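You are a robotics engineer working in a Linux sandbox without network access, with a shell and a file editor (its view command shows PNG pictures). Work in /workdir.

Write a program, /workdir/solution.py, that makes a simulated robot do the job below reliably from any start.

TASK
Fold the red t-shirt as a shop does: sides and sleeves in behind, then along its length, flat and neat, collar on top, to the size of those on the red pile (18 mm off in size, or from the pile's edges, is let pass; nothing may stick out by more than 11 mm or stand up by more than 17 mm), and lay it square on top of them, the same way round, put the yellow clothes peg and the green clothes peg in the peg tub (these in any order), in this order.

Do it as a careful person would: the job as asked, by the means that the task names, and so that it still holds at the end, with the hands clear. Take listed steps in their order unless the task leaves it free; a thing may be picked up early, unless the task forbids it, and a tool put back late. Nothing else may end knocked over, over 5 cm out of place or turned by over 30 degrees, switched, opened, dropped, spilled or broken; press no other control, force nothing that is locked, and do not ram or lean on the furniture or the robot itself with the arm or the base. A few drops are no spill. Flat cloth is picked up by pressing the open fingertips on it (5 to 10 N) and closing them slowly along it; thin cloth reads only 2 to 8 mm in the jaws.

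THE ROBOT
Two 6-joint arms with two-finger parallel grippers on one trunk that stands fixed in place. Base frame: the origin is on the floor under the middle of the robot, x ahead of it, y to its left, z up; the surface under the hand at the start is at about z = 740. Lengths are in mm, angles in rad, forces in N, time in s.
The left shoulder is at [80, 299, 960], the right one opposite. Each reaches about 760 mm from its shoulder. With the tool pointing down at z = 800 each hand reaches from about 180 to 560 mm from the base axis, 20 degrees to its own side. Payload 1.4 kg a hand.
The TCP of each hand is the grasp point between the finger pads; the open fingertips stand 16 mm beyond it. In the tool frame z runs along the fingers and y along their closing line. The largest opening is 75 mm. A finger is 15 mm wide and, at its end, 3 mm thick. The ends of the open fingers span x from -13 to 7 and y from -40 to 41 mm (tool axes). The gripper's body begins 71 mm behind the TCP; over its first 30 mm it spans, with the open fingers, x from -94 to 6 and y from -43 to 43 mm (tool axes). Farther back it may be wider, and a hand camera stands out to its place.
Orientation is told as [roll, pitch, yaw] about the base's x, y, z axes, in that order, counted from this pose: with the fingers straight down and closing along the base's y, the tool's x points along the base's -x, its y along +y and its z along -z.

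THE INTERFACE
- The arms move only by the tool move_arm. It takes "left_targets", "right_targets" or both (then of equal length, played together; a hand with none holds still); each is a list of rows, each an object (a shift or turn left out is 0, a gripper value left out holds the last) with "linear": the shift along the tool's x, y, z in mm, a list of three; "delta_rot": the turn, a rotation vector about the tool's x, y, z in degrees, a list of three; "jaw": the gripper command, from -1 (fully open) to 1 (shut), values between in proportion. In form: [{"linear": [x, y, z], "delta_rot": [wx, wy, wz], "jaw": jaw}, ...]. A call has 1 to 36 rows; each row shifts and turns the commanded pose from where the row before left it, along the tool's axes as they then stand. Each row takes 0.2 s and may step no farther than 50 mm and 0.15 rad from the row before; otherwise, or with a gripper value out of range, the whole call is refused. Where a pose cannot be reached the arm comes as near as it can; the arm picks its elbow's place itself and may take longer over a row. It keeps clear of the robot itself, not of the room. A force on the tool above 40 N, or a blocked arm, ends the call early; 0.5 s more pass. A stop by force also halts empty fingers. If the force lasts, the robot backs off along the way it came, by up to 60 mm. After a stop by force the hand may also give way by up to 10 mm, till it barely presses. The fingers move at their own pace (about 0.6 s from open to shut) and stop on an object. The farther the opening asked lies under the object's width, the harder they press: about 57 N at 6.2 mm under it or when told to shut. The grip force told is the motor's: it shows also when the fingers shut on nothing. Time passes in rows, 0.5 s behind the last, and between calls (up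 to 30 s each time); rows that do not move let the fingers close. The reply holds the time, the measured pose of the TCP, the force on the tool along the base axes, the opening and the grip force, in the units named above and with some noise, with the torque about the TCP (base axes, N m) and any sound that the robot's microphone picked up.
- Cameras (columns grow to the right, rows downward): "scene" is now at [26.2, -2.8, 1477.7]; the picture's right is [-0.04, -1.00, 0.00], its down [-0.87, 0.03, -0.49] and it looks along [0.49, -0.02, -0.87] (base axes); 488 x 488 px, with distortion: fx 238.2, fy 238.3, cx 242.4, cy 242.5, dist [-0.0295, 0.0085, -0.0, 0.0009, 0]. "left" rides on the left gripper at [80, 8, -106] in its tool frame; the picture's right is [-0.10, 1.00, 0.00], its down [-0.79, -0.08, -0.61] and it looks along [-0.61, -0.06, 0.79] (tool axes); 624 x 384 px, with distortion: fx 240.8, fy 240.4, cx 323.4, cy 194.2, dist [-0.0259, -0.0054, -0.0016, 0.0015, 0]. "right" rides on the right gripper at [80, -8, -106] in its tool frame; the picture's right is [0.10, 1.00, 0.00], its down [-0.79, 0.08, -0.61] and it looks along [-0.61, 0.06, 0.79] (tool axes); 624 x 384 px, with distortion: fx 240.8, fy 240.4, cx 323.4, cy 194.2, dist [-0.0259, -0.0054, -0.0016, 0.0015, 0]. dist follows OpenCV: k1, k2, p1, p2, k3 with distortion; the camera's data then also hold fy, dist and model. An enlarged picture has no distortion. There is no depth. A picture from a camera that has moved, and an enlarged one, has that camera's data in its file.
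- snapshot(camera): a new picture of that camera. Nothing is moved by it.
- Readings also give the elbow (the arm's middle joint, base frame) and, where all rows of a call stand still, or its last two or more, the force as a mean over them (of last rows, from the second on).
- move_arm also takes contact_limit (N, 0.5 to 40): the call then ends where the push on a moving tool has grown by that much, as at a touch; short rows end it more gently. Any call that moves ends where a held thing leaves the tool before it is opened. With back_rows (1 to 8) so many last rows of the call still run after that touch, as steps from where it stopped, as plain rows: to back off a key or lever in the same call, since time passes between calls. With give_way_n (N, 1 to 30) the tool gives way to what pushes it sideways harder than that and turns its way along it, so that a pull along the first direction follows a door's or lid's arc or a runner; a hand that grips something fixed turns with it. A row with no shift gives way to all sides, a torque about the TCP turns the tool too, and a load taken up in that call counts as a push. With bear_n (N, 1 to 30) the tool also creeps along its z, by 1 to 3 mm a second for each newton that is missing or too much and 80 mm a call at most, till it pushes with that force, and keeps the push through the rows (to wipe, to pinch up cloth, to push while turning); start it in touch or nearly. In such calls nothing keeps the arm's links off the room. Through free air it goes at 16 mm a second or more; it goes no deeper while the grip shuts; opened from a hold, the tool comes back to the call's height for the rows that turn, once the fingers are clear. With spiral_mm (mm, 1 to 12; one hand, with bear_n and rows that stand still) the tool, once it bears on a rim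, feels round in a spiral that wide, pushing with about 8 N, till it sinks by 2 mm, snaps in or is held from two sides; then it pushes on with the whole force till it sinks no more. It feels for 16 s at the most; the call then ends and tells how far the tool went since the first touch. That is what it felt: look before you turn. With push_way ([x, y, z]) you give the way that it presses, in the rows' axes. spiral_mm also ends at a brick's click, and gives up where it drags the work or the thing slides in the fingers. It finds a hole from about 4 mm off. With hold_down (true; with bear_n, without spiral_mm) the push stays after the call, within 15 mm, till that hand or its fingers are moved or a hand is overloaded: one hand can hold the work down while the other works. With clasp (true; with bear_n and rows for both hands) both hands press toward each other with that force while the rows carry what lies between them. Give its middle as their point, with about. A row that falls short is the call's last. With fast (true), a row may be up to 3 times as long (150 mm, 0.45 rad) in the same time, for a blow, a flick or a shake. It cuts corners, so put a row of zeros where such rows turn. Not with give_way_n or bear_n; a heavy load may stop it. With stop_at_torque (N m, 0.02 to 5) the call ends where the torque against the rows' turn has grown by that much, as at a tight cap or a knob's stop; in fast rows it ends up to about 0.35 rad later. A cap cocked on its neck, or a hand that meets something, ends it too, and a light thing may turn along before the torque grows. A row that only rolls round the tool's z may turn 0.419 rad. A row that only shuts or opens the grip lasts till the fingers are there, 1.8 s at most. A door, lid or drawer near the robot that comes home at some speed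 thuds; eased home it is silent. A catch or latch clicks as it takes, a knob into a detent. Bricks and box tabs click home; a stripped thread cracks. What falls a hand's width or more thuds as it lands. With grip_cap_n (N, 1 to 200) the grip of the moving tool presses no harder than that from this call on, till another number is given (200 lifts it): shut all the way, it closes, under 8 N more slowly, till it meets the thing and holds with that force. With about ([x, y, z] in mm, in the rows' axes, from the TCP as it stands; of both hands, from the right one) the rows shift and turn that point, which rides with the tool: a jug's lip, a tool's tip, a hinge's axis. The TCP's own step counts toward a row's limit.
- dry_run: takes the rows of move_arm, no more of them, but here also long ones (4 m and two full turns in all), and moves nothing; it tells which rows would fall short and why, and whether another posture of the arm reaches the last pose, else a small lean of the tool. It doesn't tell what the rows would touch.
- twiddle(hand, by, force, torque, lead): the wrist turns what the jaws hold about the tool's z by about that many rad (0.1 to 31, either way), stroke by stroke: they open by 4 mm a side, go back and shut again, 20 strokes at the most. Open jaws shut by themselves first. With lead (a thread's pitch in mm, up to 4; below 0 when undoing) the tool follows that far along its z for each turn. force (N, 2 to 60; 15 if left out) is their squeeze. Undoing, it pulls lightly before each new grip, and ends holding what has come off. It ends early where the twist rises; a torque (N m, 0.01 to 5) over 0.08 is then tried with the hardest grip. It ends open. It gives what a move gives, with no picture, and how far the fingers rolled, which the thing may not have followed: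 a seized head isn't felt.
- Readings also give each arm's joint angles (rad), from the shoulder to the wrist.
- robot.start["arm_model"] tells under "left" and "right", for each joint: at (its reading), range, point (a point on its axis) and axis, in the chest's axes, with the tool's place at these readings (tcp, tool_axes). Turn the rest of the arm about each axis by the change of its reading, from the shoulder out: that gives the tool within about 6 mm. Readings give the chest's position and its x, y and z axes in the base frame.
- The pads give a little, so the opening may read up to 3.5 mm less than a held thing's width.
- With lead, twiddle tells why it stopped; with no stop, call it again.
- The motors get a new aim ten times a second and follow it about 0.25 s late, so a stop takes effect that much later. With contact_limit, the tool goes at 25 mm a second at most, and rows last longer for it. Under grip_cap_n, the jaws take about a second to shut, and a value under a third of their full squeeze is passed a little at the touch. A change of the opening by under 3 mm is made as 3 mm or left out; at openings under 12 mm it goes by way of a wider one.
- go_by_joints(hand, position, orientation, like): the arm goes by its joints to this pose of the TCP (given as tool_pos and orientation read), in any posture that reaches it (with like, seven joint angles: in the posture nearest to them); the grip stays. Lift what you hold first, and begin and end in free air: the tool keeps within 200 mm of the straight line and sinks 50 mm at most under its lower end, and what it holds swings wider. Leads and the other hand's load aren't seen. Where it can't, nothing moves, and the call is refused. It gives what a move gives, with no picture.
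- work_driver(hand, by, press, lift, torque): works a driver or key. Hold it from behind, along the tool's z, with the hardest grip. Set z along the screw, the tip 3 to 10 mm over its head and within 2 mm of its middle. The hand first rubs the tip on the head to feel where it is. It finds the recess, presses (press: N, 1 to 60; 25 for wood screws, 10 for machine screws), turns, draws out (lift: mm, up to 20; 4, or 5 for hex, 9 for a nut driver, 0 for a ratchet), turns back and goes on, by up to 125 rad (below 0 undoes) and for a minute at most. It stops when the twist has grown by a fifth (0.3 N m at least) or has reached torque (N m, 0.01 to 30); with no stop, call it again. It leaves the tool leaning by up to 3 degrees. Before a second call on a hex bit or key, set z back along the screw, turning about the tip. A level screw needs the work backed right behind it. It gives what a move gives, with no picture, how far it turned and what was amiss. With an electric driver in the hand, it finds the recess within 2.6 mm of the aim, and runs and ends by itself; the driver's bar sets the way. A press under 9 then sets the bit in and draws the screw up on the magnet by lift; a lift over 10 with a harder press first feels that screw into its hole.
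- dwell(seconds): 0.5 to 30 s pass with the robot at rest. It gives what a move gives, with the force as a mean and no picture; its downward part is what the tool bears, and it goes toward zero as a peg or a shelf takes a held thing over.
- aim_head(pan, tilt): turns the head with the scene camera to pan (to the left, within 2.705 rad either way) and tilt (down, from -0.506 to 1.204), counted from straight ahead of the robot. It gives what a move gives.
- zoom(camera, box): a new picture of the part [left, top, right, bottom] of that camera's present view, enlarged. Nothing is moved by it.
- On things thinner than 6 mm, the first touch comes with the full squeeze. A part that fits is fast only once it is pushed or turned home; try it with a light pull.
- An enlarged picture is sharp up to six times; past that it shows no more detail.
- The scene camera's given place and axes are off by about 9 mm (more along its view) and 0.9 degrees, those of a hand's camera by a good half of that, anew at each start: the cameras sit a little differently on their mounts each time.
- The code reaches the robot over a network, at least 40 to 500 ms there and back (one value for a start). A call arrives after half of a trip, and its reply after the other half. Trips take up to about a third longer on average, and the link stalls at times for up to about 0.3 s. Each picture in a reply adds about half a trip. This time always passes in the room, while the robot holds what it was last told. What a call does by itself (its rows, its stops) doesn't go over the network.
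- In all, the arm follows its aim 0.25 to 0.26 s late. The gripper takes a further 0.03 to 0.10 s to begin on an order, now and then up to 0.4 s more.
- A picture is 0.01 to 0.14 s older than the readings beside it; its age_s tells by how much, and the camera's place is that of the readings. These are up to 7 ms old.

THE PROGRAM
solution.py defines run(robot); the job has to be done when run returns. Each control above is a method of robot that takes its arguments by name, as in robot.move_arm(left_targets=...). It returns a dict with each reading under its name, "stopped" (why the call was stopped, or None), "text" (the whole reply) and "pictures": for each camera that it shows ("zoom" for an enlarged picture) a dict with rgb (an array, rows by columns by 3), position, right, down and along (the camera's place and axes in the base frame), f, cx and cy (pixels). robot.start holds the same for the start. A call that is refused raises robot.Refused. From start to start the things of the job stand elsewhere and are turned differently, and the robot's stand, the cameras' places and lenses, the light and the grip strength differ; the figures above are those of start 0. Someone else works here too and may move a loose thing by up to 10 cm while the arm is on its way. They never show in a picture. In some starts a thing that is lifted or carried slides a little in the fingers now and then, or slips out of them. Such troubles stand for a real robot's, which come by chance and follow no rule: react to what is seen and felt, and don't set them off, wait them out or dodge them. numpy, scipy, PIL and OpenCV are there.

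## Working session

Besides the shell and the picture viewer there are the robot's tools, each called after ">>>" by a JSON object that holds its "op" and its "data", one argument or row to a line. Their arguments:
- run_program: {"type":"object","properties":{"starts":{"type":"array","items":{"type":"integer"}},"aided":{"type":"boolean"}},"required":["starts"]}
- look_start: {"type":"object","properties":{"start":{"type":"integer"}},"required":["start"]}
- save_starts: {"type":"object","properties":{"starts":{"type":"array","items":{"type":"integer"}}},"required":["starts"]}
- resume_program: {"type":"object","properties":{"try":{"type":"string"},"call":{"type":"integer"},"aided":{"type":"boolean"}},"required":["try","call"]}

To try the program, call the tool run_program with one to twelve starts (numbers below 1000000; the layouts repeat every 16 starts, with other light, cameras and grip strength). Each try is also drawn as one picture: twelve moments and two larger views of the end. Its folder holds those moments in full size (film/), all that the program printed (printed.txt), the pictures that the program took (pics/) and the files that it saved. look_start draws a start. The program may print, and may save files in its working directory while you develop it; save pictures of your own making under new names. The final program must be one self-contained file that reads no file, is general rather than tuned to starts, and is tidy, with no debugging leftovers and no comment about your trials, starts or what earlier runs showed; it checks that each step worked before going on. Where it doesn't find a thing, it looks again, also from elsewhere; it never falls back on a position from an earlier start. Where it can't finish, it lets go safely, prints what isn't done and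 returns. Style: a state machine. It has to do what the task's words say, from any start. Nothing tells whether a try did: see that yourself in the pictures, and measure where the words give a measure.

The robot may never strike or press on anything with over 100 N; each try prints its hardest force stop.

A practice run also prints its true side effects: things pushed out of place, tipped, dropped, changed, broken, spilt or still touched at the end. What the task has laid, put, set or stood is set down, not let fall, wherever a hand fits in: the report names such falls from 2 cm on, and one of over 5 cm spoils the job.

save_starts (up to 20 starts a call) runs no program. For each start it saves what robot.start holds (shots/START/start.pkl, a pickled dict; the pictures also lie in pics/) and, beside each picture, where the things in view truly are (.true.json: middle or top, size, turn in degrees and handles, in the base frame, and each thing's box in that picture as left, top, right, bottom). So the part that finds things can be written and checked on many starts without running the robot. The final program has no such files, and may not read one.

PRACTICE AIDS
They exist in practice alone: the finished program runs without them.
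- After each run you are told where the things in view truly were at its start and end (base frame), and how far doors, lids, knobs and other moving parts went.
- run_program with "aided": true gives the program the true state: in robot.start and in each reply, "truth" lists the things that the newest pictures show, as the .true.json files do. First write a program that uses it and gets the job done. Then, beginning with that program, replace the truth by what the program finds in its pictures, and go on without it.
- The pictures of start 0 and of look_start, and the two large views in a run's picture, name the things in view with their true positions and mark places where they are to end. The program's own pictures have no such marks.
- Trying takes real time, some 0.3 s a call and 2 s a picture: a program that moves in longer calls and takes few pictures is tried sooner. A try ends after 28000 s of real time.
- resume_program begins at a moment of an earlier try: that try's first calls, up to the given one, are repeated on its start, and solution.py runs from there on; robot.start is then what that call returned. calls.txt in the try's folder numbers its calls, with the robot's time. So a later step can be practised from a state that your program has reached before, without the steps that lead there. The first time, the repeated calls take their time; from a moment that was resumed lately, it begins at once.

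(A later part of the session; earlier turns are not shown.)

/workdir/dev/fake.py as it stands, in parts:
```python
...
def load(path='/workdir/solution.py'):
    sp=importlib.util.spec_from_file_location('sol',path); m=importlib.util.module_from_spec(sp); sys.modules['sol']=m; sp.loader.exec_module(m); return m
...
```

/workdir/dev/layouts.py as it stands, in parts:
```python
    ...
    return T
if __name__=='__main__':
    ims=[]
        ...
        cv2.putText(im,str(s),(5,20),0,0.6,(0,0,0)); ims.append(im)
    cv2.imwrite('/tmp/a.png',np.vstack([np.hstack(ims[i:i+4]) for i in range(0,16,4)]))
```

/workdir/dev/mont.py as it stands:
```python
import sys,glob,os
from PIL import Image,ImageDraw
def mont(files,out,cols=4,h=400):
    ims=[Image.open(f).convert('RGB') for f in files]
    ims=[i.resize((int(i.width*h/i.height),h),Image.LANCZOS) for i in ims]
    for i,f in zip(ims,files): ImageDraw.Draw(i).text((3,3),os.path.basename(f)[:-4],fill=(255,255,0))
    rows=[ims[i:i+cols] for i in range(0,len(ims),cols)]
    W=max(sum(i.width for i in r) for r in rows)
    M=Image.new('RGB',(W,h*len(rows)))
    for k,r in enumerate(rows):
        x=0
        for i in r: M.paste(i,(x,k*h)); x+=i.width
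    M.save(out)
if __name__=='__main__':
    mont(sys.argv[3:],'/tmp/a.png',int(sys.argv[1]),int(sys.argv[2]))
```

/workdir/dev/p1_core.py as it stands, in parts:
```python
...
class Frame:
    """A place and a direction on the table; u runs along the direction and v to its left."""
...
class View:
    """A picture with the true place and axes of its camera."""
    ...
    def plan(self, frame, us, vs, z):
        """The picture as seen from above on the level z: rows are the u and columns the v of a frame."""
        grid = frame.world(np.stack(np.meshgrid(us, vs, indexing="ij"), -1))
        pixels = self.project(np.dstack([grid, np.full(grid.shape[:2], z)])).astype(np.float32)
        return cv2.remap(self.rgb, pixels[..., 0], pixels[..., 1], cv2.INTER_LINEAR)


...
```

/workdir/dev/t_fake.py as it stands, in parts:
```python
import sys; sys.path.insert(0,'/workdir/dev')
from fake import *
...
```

>>> {"op": "run_program", "data": {
  "starts": [0,1,3,4,6,9,10,15],
  "aided": true
}}

```text
start 0: the program ran to its end; ended at 178 s after 161 calls; force stops 0; side effects: none; picture: runs/018_start0/film.png
truly, at the start (base frame, mm): red t-shirt middle [457.0, -104.0, 742.0], its own corners (two of the hem, then the upper outer ends) [[197.0, 78.0, 742.0], [197.0, -286.0, 743.0], [584.0, -378.0, 742.0], [584.0, 170.0, 742.0]], the middle of its top edge [681.0, -104.0, 742.0], 100% lying open; yellow clothes peg middle [304.0, 363.0, 748.0], turned 162.0 degrees; tub top [435.0, 290.0, 744.0], turned -90.0 degrees; green clothes peg middle [339.0, 225.0, 748.0], turned -67.0 degrees; peg tub middle [435.0, 290.0, 760.0], turned -90.0 degrees
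truly, at the end (base frame, mm): red t-shirt middle [373.0, -134.0, 747.0], its own corners (two of the hem, then the upper outer ends) [[336.0, 122.0, 755.0], [431.0, 97.0, 763.0], [374.0, -273.0, 762.0], [449.0, -245.0, 750.0]], the middle of its top edge [385.0, -350.0, 742.0], 48% lying open; yellow clothes peg middle [304.0, 363.0, 748.0], turned 162.0 degrees; tub top [435.0, 290.0, 744.0], turned -90.0 degrees; green clothes peg middle [339.0, 225.0, 748.0], turned -67.0 degrees; peg tub middle [435.0, 290.0, 760.0], turned -90.0 degrees
trouble left hand would fall short: row 3 (row 3: the arm would meet the other arm; short by 17.0 mm and 0.0 rad; another posture of the arm reaches the last pose)
right hand would fall short: row 3 (row 3: the arm would meet the other arm; short by 9.0 mm and 0.0 rad; another posture of the arm reaches the last pose)
t 177.4

start 1: the program ran to its end; ended at 129 s after 108 calls; force stops 0; side effects: none; picture: runs/018_start1/film.png
truly, at the start (base frame, mm): red t-shirt middle [448.0, -185.0, 742.0], its own corners (two of the hem, then the upper outer ends) [[186.0, -6.0, 742.0], [191.0, -371.0, 743.0], [578.0, -458.0, 742.0], [571.0, 91.0, 742.0]], the middle of its top edge [672.0, -182.0, 742.0], 100% lying open; yellow clothes peg middle [345.0, 145.0, 748.0], turned -109.0 degrees; tub top [435.0, 190.0, 744.0], turned -90.0 degrees; green clothes peg middle [238.0, 128.0, 748.0], turned 124.0 degrees; peg tub middle [435.0, 190.0, 760.0], turned -90.0 degrees
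truly, at the end (base frame, mm): red t-shirt middle [447.0, -186.0, 742.0], its own corners (two of the hem, then the upper outer ends) [[182.0, -17.0, 742.0], [191.0, -371.0, 742.0], [579.0, -457.0, 742.0], [565.0, 91.0, 742.0]], the middle of its top edge [671.0, -180.0, 742.0], 100% lying open; yellow clothes peg middle [345.0, 145.0, 748.0], turned -109.0 degrees; tub top [435.0, 190.0, 744.0], turned -90.0 degrees; folded red t-shirt middle [358.0, -585.0, 771.0], turned -85.0 degrees; folded red t-shirt middle [360.0, -590.0, 750.0], turned -88.0 degrees; peg tub middle [435.0, 190.0, 760.0], turned -90.0 degrees
trouble a pinch took no cloth
t 129.0

start 3: the program ran to its end; ended at 186 s after 170 calls; force stops 0; side effects: ts tee is still touched; picture: runs/018_start3/film.png
truly, at the start (base frame, mm): red t-shirt middle [494.0, -245.0, 742.0], its own corners (two of the hem, then the upper outer ends) [[234.0, -63.0, 742.0], [234.0, -427.0, 743.0], [621.0, -520.0, 743.0], [621.0, 29.0, 743.0]], the middle of its top edge [718.0, -245.0, 742.0], 100% lying open; yellow clothes peg middle [335.0, 137.0, 748.0], turned -81.0 degrees; tub top [485.0, 140.0, 744.0], turned -90.0 degrees; green clothes peg middle [342.0, 43.0, 748.0], turned -178.0 degrees; peg tub middle [485.0, 140.0, 760.0], turned -90.0 degrees
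truly, at the end (base frame, mm): red t-shirt middle [364.0, -266.0, 748.0], its own corners (two of the hem, then the upper outer ends) [[336.0, -15.0, 758.0], [432.0, -25.0, 756.0], [351.0, -390.0, 766.0], [420.0, -397.0, 747.0]], the middle of its top edge [384.0, -484.0, 742.0], 47% lying open; yellow clothes peg middle [335.0, 137.0, 748.0], turned -81.0 degrees; tub top [485.0, 140.0, 744.0], turned -90.0 degrees; green clothes peg middle [342.0, 43.0, 748.0], turned -178.0 degrees; peg tub middle [485.0, 140.0, 760.0], turned -90.0 degrees
trouble right hand would fall short: row 5 (row 5: the arm would meet the other arm; short by 4.0 mm and 0.017 rad; another posture of the arm reaches the last pose)
t 185.7

start 4: the program ran to its end; ended at 155 s after 138 calls; force stops 0; side effects: none; picture: runs/018_start4/film.png
truly, at the start (base frame, mm): red t-shirt middle [494.0, -295.0, 742.0], its own corners (two of the hem, then the upper outer ends) [[234.0, -113.0, 742.0], [234.0, -477.0, 743.0], [621.0, -569.0, 743.0], [621.0, -21.0, 743.0]], the middle of its top edge [718.0, -295.0, 742.0], 100% lying open; yellow clothes peg middle [322.0, 144.0, 748.0], turned -77.0 degrees; tub top [485.0, 90.0, 744.0], turned -90.0 degrees; green clothes peg middle [310.0, 54.0, 748.0], turned -146.0 degrees; peg tub middle [485.0, 90.0, 760.0], turned -90.0 degrees
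truly, at the end (base frame, mm): red t-shirt middle [434.0, -287.0, 746.0], its own corners (two of the hem, then the upper outer ends) [[343.0, -31.0, 744.0], [565.0, -77.0, 742.0], [654.0, -390.0, 742.0], [447.0, -385.0, 760.0]], the middle of its top edge [396.0, -498.0, 742.0], 77% lying open; yellow clothes peg middle [322.0, 144.0, 748.0], turned -77.0 degrees; tub top [485.0, 90.0, 744.0], turned -90.0 degrees; green clothes peg middle [310.0, 54.0, 748.0], turned -146.0 degrees; folded red t-shirt middle [370.0, -723.0, 771.0], turned -92.0 degrees; folded red t-shirt middle [367.0, -733.0, 750.0], turned -95.0 degrees; peg tub middle [485.0, 90.0, 760.0], turned -90.0 degrees
trouble the left hand cannot reach [ 611. -132.]
t 153.5

start 6: the program ran to its end; ended at 147 s after 108 calls; force stops 0; side effects: none; picture: runs/018_start6/film.png
truly, at the start (base frame, mm): red t-shirt middle [444.0, -245.0, 742.0], its own corners (two of the hem, then the upper outer ends) [[184.0, -63.0, 742.0], [184.0, -427.0, 743.0], [571.0, -520.0, 743.0], [571.0, 29.0, 743.0]], the middle of its top edge [668.0, -245.0, 742.0], 100% lying open; yellow clothes peg middle [217.0, 217.0, 748.0], turned -1.0 degrees; tub top [435.0, 140.0, 744.0], turned -90.0 degrees; green clothes peg middle [281.0, 74.0, 748.0], turned 4.0 degrees; peg tub middle [435.0, 140.0, 760.0], turned -90.0 degrees
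truly, at the end (base frame, mm): red t-shirt middle [440.0, -242.0, 742.0], its own corners (two of the hem, then the upper outer ends) [[183.0, -57.0, 742.0], [178.0, -420.0, 742.0], [563.0, -517.0, 742.0], [571.0, 29.0, 742.0]], the middle of its top edge [664.0, -244.0, 742.0], 100% lying open; yellow clothes peg middle [217.0, 217.0, 748.0], turned -1.0 degrees; tub top [435.0, 140.0, 744.0], turned -90.0 degrees; green clothes peg middle [281.0, 74.0, 748.0], turned 4.0 degrees; folded red t-shirt middle [436.0, -666.0, 771.0], turned -89.0 degrees; folded red t-shirt middle [434.0, -674.0, 750.0], turned -91.0 degrees; peg tub middle [435.0, 140.0, 760.0], turned -90.0 degrees
trouble a pinch took no cloth
t 146.8

start 9: the program ran to its end; ended at 132 s after 111 calls; force stops 0; side effects: ts tee is still touched; picture: runs/018_start9/film.png
truly, at the start (base frame, mm): red t-shirt middle [454.0, -89.0, 742.0], its own corners (two of the hem, then the upper outer ends) [[186.0, 82.0, 742.0], [203.0, -283.0, 743.0], [593.0, -357.0, 742.0], [568.0, 191.0, 742.0]], the middle of its top edge [678.0, -79.0, 742.0], 100% lying open; yellow clothes peg middle [219.0, 344.0, 748.0], turned -113.0 degrees; tub top [435.0, 290.0, 744.0], turned -90.0 degrees; green clothes peg middle [264.0, 244.0, 748.0], turned 26.0 degrees; peg tub middle [435.0, 290.0, 760.0], turned -90.0 degrees
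truly, at the end (base frame, mm): red t-shirt middle [361.0, -38.0, 801.0], its own corners (two of the hem, then the upper outer ends) [[203.0, -14.0, 964.0], [207.0, 33.0, 752.0], [460.0, -304.0, 743.0], [381.0, 199.0, 742.0]], the middle of its top edge [551.0, -29.0, 742.0], 58% lying open; yellow clothes peg middle [219.0, 344.0, 748.0], turned -113.0 degrees; tub top [435.0, 290.0, 744.0], turned -90.0 degrees; green clothes peg middle [264.0, 244.0, 748.0], turned 26.0 degrees; folded red t-shirt middle [362.0, -474.0, 771.0], turned -77.0 degrees; folded red t-shirt middle [365.0, -475.0, 750.0], turned -80.0 degrees; peg tub middle [435.0, 290.0, 760.0], turned -90.0 degrees
trouble left hand would fall short: row 8, 9 (row 8: the arm would meet the robot's body; short by 12.0 mm and 0.017 rad; no clear posture reaches the last pose from here)
t 131.1

start 10: the program ran to its end; ended at 128 s after 108 calls; force stops 0; side effects: none; picture: runs/018_start10/film.png
truly, at the start (base frame, mm): red t-shirt middle [444.0, -245.0, 742.0], its own corners (two of the hem, then the upper outer ends) [[184.0, -63.0, 742.0], [184.0, -427.0, 743.0], [571.0, -520.0, 743.0], [571.0, 29.0, 743.0]], the middle of its top edge [668.0, -245.0, 742.0], 100% lying open; yellow clothes peg middle [241.0, 176.0, 748.0], turned 33.0 degrees; tub top [435.0, 140.0, 744.0], turned -90.0 degrees; green clothes peg middle [301.0, 75.0, 748.0], turned -15.0 degrees; peg tub middle [435.0, 140.0, 760.0], turned -90.0 degrees
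truly, at the end (base frame, mm): red t-shirt middle [440.0, -242.0, 742.0], its own corners (two of the hem, then the upper outer ends) [[184.0, -57.0, 742.0], [178.0, -419.0, 742.0], [563.0, -517.0, 742.0], [571.0, 29.0, 742.0]], the middle of its top edge [664.0, -245.0, 742.0], 100% lying open; yellow clothes peg middle [241.0, 176.0, 748.0], turned 33.0 degrees; tub top [435.0, 140.0, 744.0], turned -90.0 degrees; green clothes peg middle [301.0, 75.0, 748.0], turned -15.0 degrees; folded red t-shirt middle [340.0, -651.0, 771.0], turned -74.0 degrees; folded red t-shirt middle [343.0, -652.0, 750.0], turned -77.0 degrees; peg tub middle [435.0, 140.0, 760.0], turned -90.0 degrees
trouble a pinch took no cloth
t 127.4

start 15: the program ran to its end; ended at 191 s after 161 calls; force stops 0; side effects: none; picture: runs/018_start15/film.png
truly, at the start (base frame, mm): red t-shirt middle [515.0, -94.0, 742.0], its own corners (two of the hem, then the upper outer ends) [[259.0, 93.0, 742.0], [252.0, -272.0, 743.0], [637.0, -371.0, 742.0], [647.0, 178.0, 742.0]], the middle of its top edge [739.0, -98.0, 742.0], 100% lying open; yellow clothes peg middle [366.0, 388.0, 748.0], turned -112.0 degrees; tub top [485.0, 290.0, 744.0], turned -90.0 degrees; green clothes peg middle [297.0, 273.0, 748.0], turned 60.0 degrees; peg tub middle [485.0, 290.0, 760.0], turned -90.0 degrees
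truly, at the end (base frame, mm): red t-shirt middle [380.0, -117.0, 747.0], its own corners (two of the hem, then the upper outer ends) [[363.0, 134.0, 757.0], [452.0, 124.0, 767.0], [378.0, -247.0, 761.0], [445.0, -237.0, 747.0]], the middle of its top edge [388.0, -335.0, 742.0], 49% lying open; yellow clothes peg middle [366.0, 388.0, 748.0], turned -112.0 degrees; green clothes peg middle [297.0, 273.0, 748.0], turned 60.0 degrees; peg tub middle [485.0, 290.0, 760.0], turned -90.0 degrees
trouble left hand would fall short: row 3 (row 3: the arm would meet the other arm; short by 17.0 mm and 0.0 rad; another posture of the arm reaches the last pose)
right hand would fall short: row 3 (row 3: the arm would meet the other arm; short by 9.0 mm and 0.0 rad; another posture of the arm reaches the last pose)
t 190.8
```

```bash
cd /workdir; for s in 0 1 3 4 6 9 10 15; do echo "--- $s"; grep -v "^  #" runs/018_start$s/log.txt | grep -v -e misfit -e "pinch pose" -e ===== | cut -c1-160 | sed 's/np.float64//g'; done
```

```text
--- 0
shirt [ 198.3 -112.3] -2.019804556823072
y_hem 104.89387065039767 185.0 -425.1061293496023
closed left [-0.7  1.6  2.8] 3.0
upper [585.8 -18.4] [525.4  36.7] 6.350881150111285 0.9662921348314607
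upper [585.8 -18.4] [520.5  35.8] 6.904655927657764 0.9662921348314607
truth [519.5  35. ] 8.151643304660166
closed right [-4.3 -3.1 -0.1] 4.0
left at [ 741.3   95.2 1064.1] err [-3.6 -3.8 -9.7] w 2.9
right at [ 744.5 -357.2 1130.9] err [ -0.4   4.2 -15.1] w 2.2
left at [282.8  96.3 751.1] err [ 2.8  1.9 -1. ] w 2.7
right at [ 280.  -355.2  754. ] err [0.2 1.3 2. ] w 2.1
near edge -118.31404209725244 0.31005216137172387 {'left': array([ 22.9, 157.5]), 'right': array([380.9, 234. ])} top 494.8938706503977
closed left [-6.2 -1.6 -2. ] 4.0
closed right [-5.   0.  -4.1] 4.0
left at [425.6  79.3 758.1] err [-4.  -2.1 -1. ] w 3.8
right at [ 357.2 -275.1  757.8] err [ 0.3  2.4 -1.3] w 4.0
widths [(188.31201911213893), (177.51155375955418)] u -4.606129349602331 485.8938706503977
spots {'left': array([ 25.7, -74.4]), 'right': array([29.4, 65.6])}
trouble left hand would fall short: row 3 (row 3: the arm would meet the other arm; short by 17.0 mm and 0.0 rad; another posture of the arm reaches the last po
right hand would fall short: row 3 (row 3: the arm would meet the other arm; short by 9.0 mm and 0.0 rad; another posture of the arm reaches the last pose)
--- 1
shirt [ 181.6 -188.3] 1.1789730207216234
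y_hem 68.0 88.0 -465.0688192257884
closed left [1.  7.4 0.4] 0.0
trouble a pinch took no cloth
--- 3
shirt [ 242.8 -247.2] 0.4005263139634856
y_hem -17.0 3.0 -537.5609953815135
closed left [-2.  -0.3  0.9] 2.6
upper [ 636.1 -137. ] [600.5 -92.8] 12.010934627164405 0.6404494382022472
upper [ 636.1 -137. ] [ 619.6 -205.5] -41.10883156678613 0.5280898876404494
truth [ 592.8 -102.3] 7.74688764764693
closed right [-3.3 -2.9 -1. ] 3.0
left at [ 713.8  -32.1 1058.7] err [ -0.9  -4.1 -15.7] w 2.2
right at [ 736.2 -473.3 1131.6] err [  1.3   4.7 -13.7] w 2.6
left at [287.9 -28.4 752.2] err [ 8.1 -1.   0.2] w 2.2
right at [ 280.9 -474.2  754.1] err [1.  4.3 2. ] w 2.6
near edge -112.67062293396894 -0.2534466256363175 {'left': array([ 15., 156.]), 'right': array([370., 249.])} top 467.5
closed left [-3.2  1.9 -2.3] 2.6
closed right [-2.7  0.5 -1.5] 3.7
left at [439.9 -37.6 758.9] err [-2.  -6.1 -0.1] w 2.6
right at [ 342.  -378.9  755.7] err [-3.8  6.8 -3.4] w 3.7
widths [(191.74202013203643), (176.2156341997494)] u -4.999999999999997 449.5
spots {'left': array([ 66.7, -74.5]), 'right': array([61.1, 59.4])}
closed left [-3.2  4.1 -1.4] 5.2
closed right [-4.1 -0.   2.6] 4.4
trouble right hand would fall short: row 5 (row 5: the arm would meet the other arm; short by 4.0 mm and 0.017 rad; another posture of the arm reaches the last 
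--- 4
shirt [ 222.5 -299.2] -1.898255924120511
y_hem -6.0 14.0 -615.8996634655182
closed left [-3.9  4.8  1.3] 1.6
upper [ 649.8 -205.8] [ 637.  -159.4] -0.7099468474468197 0.651685393258427
upper [ 649.8 -205.8] [ 644.4 -195.8] -8.695617377687752 0.6067415730337079
truth [ 639.1 -191.2] -5.272083783932146
USING TRUTH
closed right [-6.4  0.4 -4.7] 4.1
left at [ 721.7  -15.1 1055.3] err [ -2.9  -3.2 -18.6] w 1.6
right at [ 748.2 -465.4 1129.4] err [  3.    6.5 -16.7] w 2.5
left at [281.5 -20.3 749.9] err [ 1.5 -4.  -2.3] w 1.6
right at [ 284.7 -463.9  756.1] err [4.8 3.5 3.9] w 2.5
near edge -115.76658221018695 0.4081663973522634 {'left': array([126.5, 223.5]), 'right': array([391.5, 235.5])} top 493.5
trouble the left hand cannot reach [ 611. -132.]
--- 6
shirt [ 176.2 -249.9] -0.3537098405775224
y_hem 14.0 34.0 -563.5699577089845
closed left [-0.4  0.2  0.2] 0.0
trouble a pinch took no cloth
--- 9
shirt [192.8 -97.2] 4.1776491655707995
y_hem 184.0 204.0 -330.96897143308706
closed left [-0.3  2.8  2.6] 2.6
trouble left hand would fall short: row 8, 9 (row 8: the arm would meet the robot's body; short by 12.0 mm and 0.017 rad; no clear posture reaches the last pose
--- 10
shirt [ 198.1 -245.5] 1.6576696074686166
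y_hem 15.0 35.0 -507.32994942761013
closed left [-0.8 -3.2  1.3] 0.0
trouble a pinch took no cloth
--- 15
shirt [242.7 -96.5] -1.2912121953943545
y_hem 146.51757310895852 215.0 -383.4824268910415
closed left [-2.1  1.5  2.7] 3.2
upper [574.    3.5] [559.3 -70.3] -24.36516203527294 0.5955056179775281
upper [574.    3.5] [551.2 -67.6] -24.13626335169231 0.5730337078651685
truth [502.6  62.3] 20.694285842674702
USING TRUTH
closed right [-4.1 -2.2  0.6] 3.9
left at [ 745.   132.3 1066.8] err [ 0.1 -8.5 -7. ] w 2.8
right at [ 743.1 -308.2 1130. ] err [ -1.6  11.5 -16. ] w 3.7
left at [282.3 131.  752. ] err [ 2.4 -5.1 -0.1] w 2.8
right at [ 276.2 -308.5  750.4] err [-3.6  6.5 -1.8] w 3.5
near edge -115.52918124487772 -0.9430531147500513 {'left': array([ 34.5, 148.5]), 'right': array([391. , 232.5])} top 506.5175731089585
closed left [-5.5 -1.4 -1.8] 3.0
closed right [-7.5  0.1 -5.4] 3.9
left at [438.4 112.9 756.2] err [-4.2 -0.7 -2.9] w 2.8
right at [ 346.6 -238.4  758.9] err [-0.2  1.6 -0.3] w 3.9
widths [(196.18213955507517), (179.65301019690773)] u 14.517573108958508 503.5175731089585
spots {'left': array([ 30.7, -73.2]), 'right': array([28.3, 66.8])}
trouble left hand would fall short: row 3 (row 3: the arm would meet the other arm; short by 17.0 mm and 0.0 rad; another posture of the arm reaches the last po
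right hand would fall short: row 3 (row 3: the arm would meet the other arm; short by 9.0 mm and 0.0 rad; another posture of the arm reaches the last pose)
```

```bash
cd /workdir; cat > dev/tops.py <<'E'
"""tops.py COLS x0 x1 y0 y1 scale z files(pkl)... -> /tmp/a.png top views"""
import sys,pickle; sys.path.insert(0,'/workdir/dev')
from p1_core import *
def view(f):
    v=View.__new__(View); vars(v).update(pickle.load(open(f,'rb'))); return v
def top(v,x0,x1,y0,y1,s,z,label=''):
    im=v.plan(Frame((0,0),0),np.arange(x1,x0,-s),np.arange(y1,y0,-s),z).copy()
    for x in range(int(np.ceil(x0/100))*100,int(x1),100):
        r=int((x1-x)/s); im[r:r+1,::6]=(0,0,255); cv2.putText(im,str(x),(2,r),0,0.35,(0,0,255))
    for y in range(int(np.ceil(y0/100))*100,int(y1),100):
        r=int((y1-y)/s); im[::6,r:r+1]=(0,0,255); cv2.putText(im,str(y),(r,10),0,0.35,(0,0,255))
    cv2.putText(im,label,(4,im.shape[0]-6),0,0.5,(0,120,0),2); return im
def grid(ims,cols):
    ims=ims+[np.zeros_like(ims[0])]*(-len(ims)%cols)
    cv2.imwrite('/tmp/a.png',np.vstack([np.hstack(ims[i:i+cols]) for i in range(0,len(ims),cols)])[:,:,::-1])
if __name__=='__main__':
    import os
    a=[float(v) for v in sys.argv[2:8]]
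    grid([top(view(f),*a,f.split('start')[-1][:-4]) for f in sys.argv[8:] if os.path.exists(f)],int(sys.argv[1]))
E
python dev/tops.py 2 220 720 -560 200 1.1 745 runs/018_start{0,3,15}/{b0,c0}.pkl runs/018_start4/b0.pkl
```

```text
(no output)
```

View /tmp/a.png

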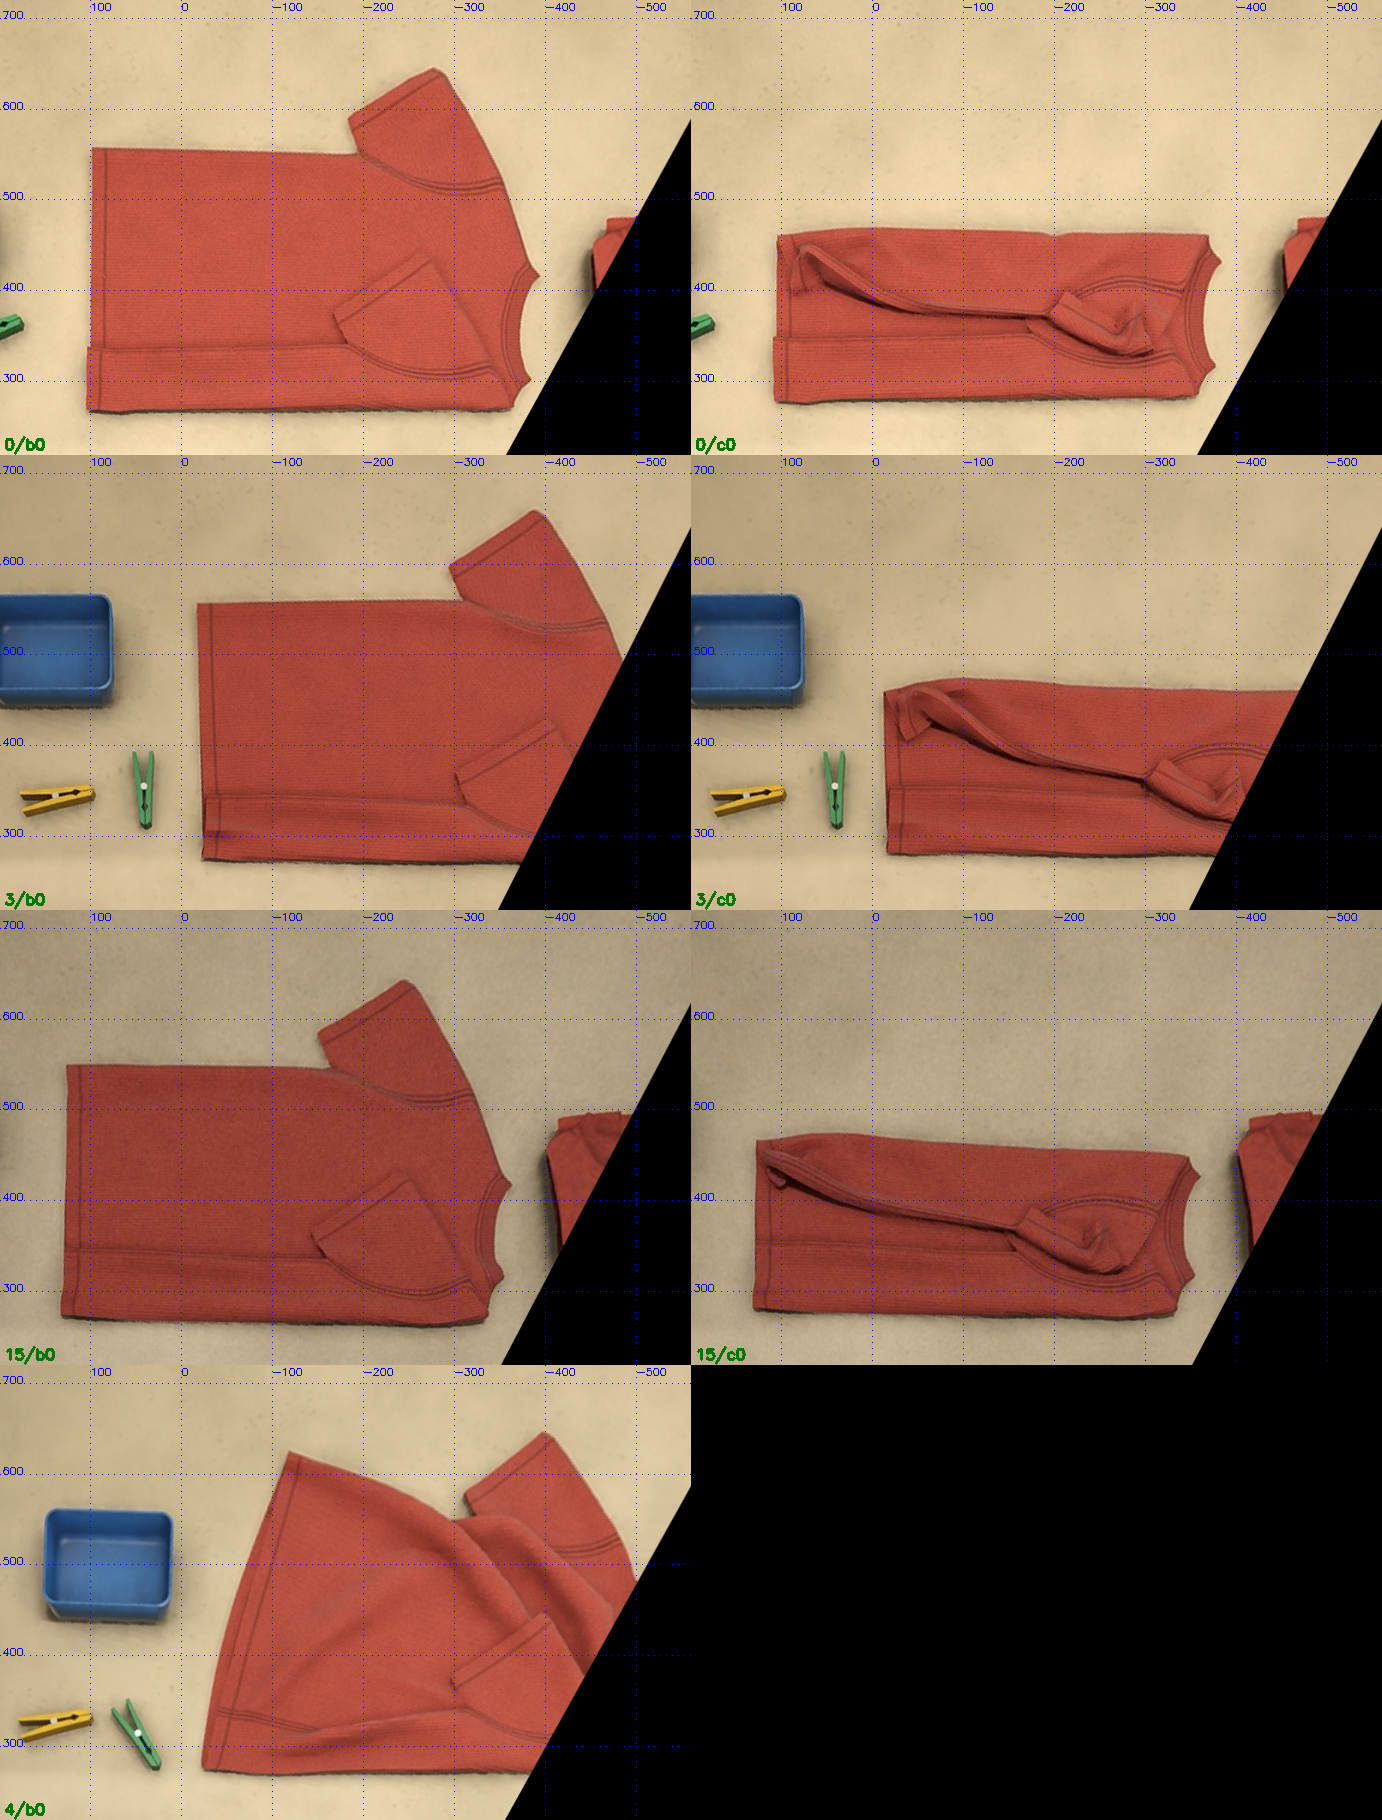

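```bash
cd /workdir; python dev/mont.py 4 330 runs/018_start{0,3,4,15}/a1.jpg runs/018_start{0,3,4,15}/a2.jpg && cp /tmp/a.png /tmp/b.png && python dev/mont.py 2 330 runs/018_start{0,3,4,15}/a1right.jpg && python -c "
from PIL import Image
a=Image.open('/tmp/b.png');b=Image.open('/tmp/a.png');m=Image.new('RGB',(a.width,a.height+b.height));m.paste(a,(0,0));m.paste(b,(0,a.height));m.save('/tmp/a.png')"; grep -A4 "pinch pose left" runs/018_start{1,6,10}/log.txt | cut -c1-150
```

```text
runs/018_start1/log.txt:pinch pose left [192.4 -80.6 746.2] [-21.7 -31.5  -8.6]
runs/018_start1/log.txt-  #103 t=122.8 move_arm 13  l:w32.5 F[-2.1, 2.8, -0.3]  
runs/018_start1/log.txt-  #105 t=126.9 move_arm 16  l:w0.0 F[-3.7, 6.5, 8.4]  
runs/018_start1/log.txt-closed left [1.  7.4 0.4] 0.0
runs/018_start1/log.txt-  #107 t=129.0 move_arm 5  l:w0.0 F[-1.8, 2.1, -0.5]  
--
runs/018_start6/log.txt:pinch pose left [ 189.9 -142.5  746.2] [ 28.3 -31.5   8.6]
runs/018_start6/log.txt-  #103 t=140.4 move_arm 14  l:w31.6 F[-1.7, 0.0, 0.6]  
runs/018_start6/log.txt-  #105 t=144.7 move_arm 16  l:w0.0 F[-2.4, 3.8, 6.6]  
runs/018_start6/log.txt-closed left [-0.4  0.2  0.2] 0.0
runs/018_start6/log.txt-  #107 t=146.8 move_arm 5  l:w0.0 F[3.7, -3.1, -0.8]  
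--
runs/018_start10/log.txt:pinch pose left [ 208.  -137.6  746.2] [ 24.6 -31.5   5.7]
runs/018_start10/log.txt-  #103 t=121.4 move_arm 14  l:w31.9 F[-1.0, 0.6, -0.8]  
runs/018_start10/log.txt-  #105 t=125.5 move_arm 16  l:w0.0 F[-1.7, 1.3, 8.3]  
runs/018_start10/log.txt-closed left [-0.8 -3.2  1.3] 0.0
runs/018_start10/log.txt-  #107 t=127.4 move_arm 5  l:w0.0 F[-0.3, -0.3, -0.4]  
```

View /tmp/a.png

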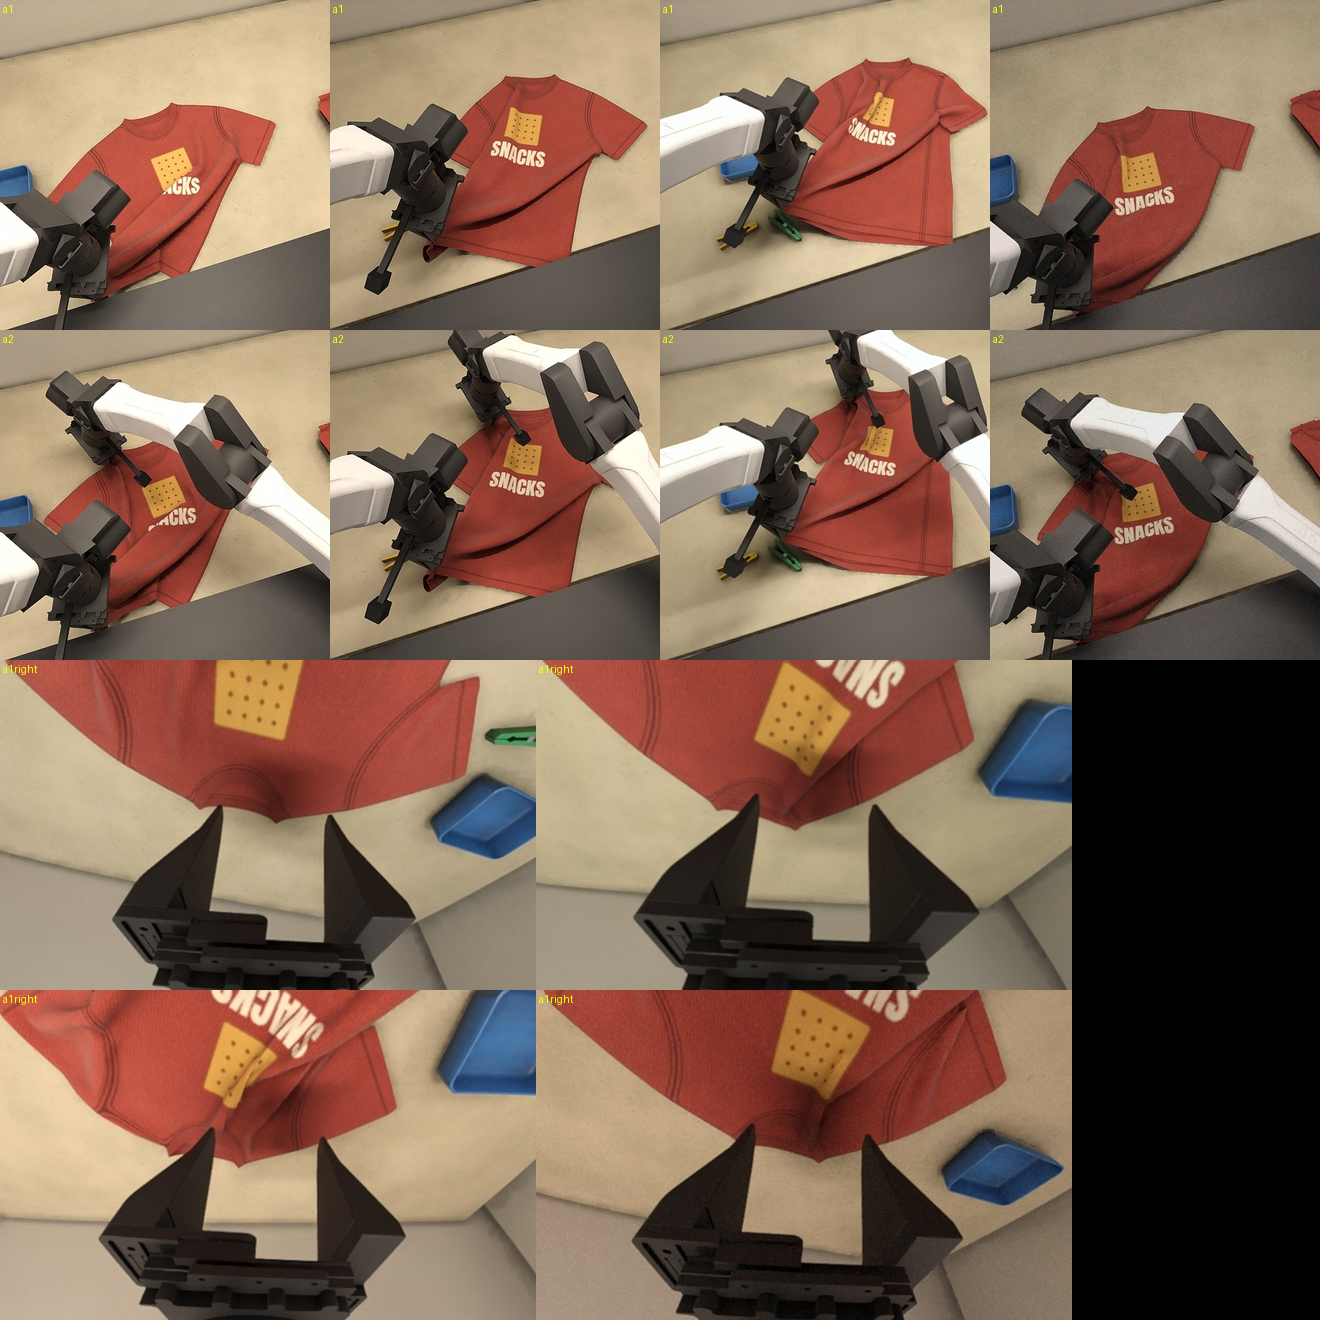

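```bash
cd /workdir && ls dev runs | head -80 && wc -l dev/*.py
```

```text
dev:
cal.py
cal2.pkl
cal2.py
cal3.py
cal4.py
devlog.py
e1.py
e2.py
e3.py
e4.py
e5.py
e6.py
fake.py
kin.py
layouts.py
lib0.py
lib1.py
mont.py
p1_core.py
p2_cloth.py
rect.py
t_cal.py
t_fake.py
t_ik.py
t_reach.py
tmpl.py
tops.py

runs:
002_start1
003_start0
004_start0
005_start0
006_start0
006_start12
006_start5
006_start6
007_start0
007_start12
007_start15
007_start2
007_start4
007_start6
008_start0
008_start1
008_start3
008_start4
008_start6
008_start7
009_start0
009_start7
010_start0
011_start0
012_start0
012_start1
012_start14
012_start2
012_start3
012_start5
012_start7
012_start9
013_start0
013_start1
013_start2
013_start3
013_start5
013_start7
014_start0
014_start12
014_start15
014_start4
014_start5
014_start6
015_start0
016_start0
016_start1
016_start10
016_start15
   69 dev/cal.py
   64 dev/cal2.py
   41 dev/cal3.py
   25 dev/cal4.py
   43 dev/devlog.py
   51 dev/e1.py
  105 dev/e2.py
   18 dev/e3.py
  106 dev/e4.py
   29 dev/e5.py
  237 dev/e6.py
   26 dev/fake.py
   20 dev/kin.py
   28 dev/layouts.py
   49 dev/lib0.py
   28 dev/lib1.py
   15 dev/mont.py
  648 dev/p1_core.py
   95 dev/p2_cloth.py
   23 dev/rect.py
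   23 dev/t_cal.py
   26 dev/t_fake.py
   15 dev/t_ik.py
   16 dev/t_reach.py
   21 dev/tmpl.py
   19 dev/tops.py
 1840 total
```

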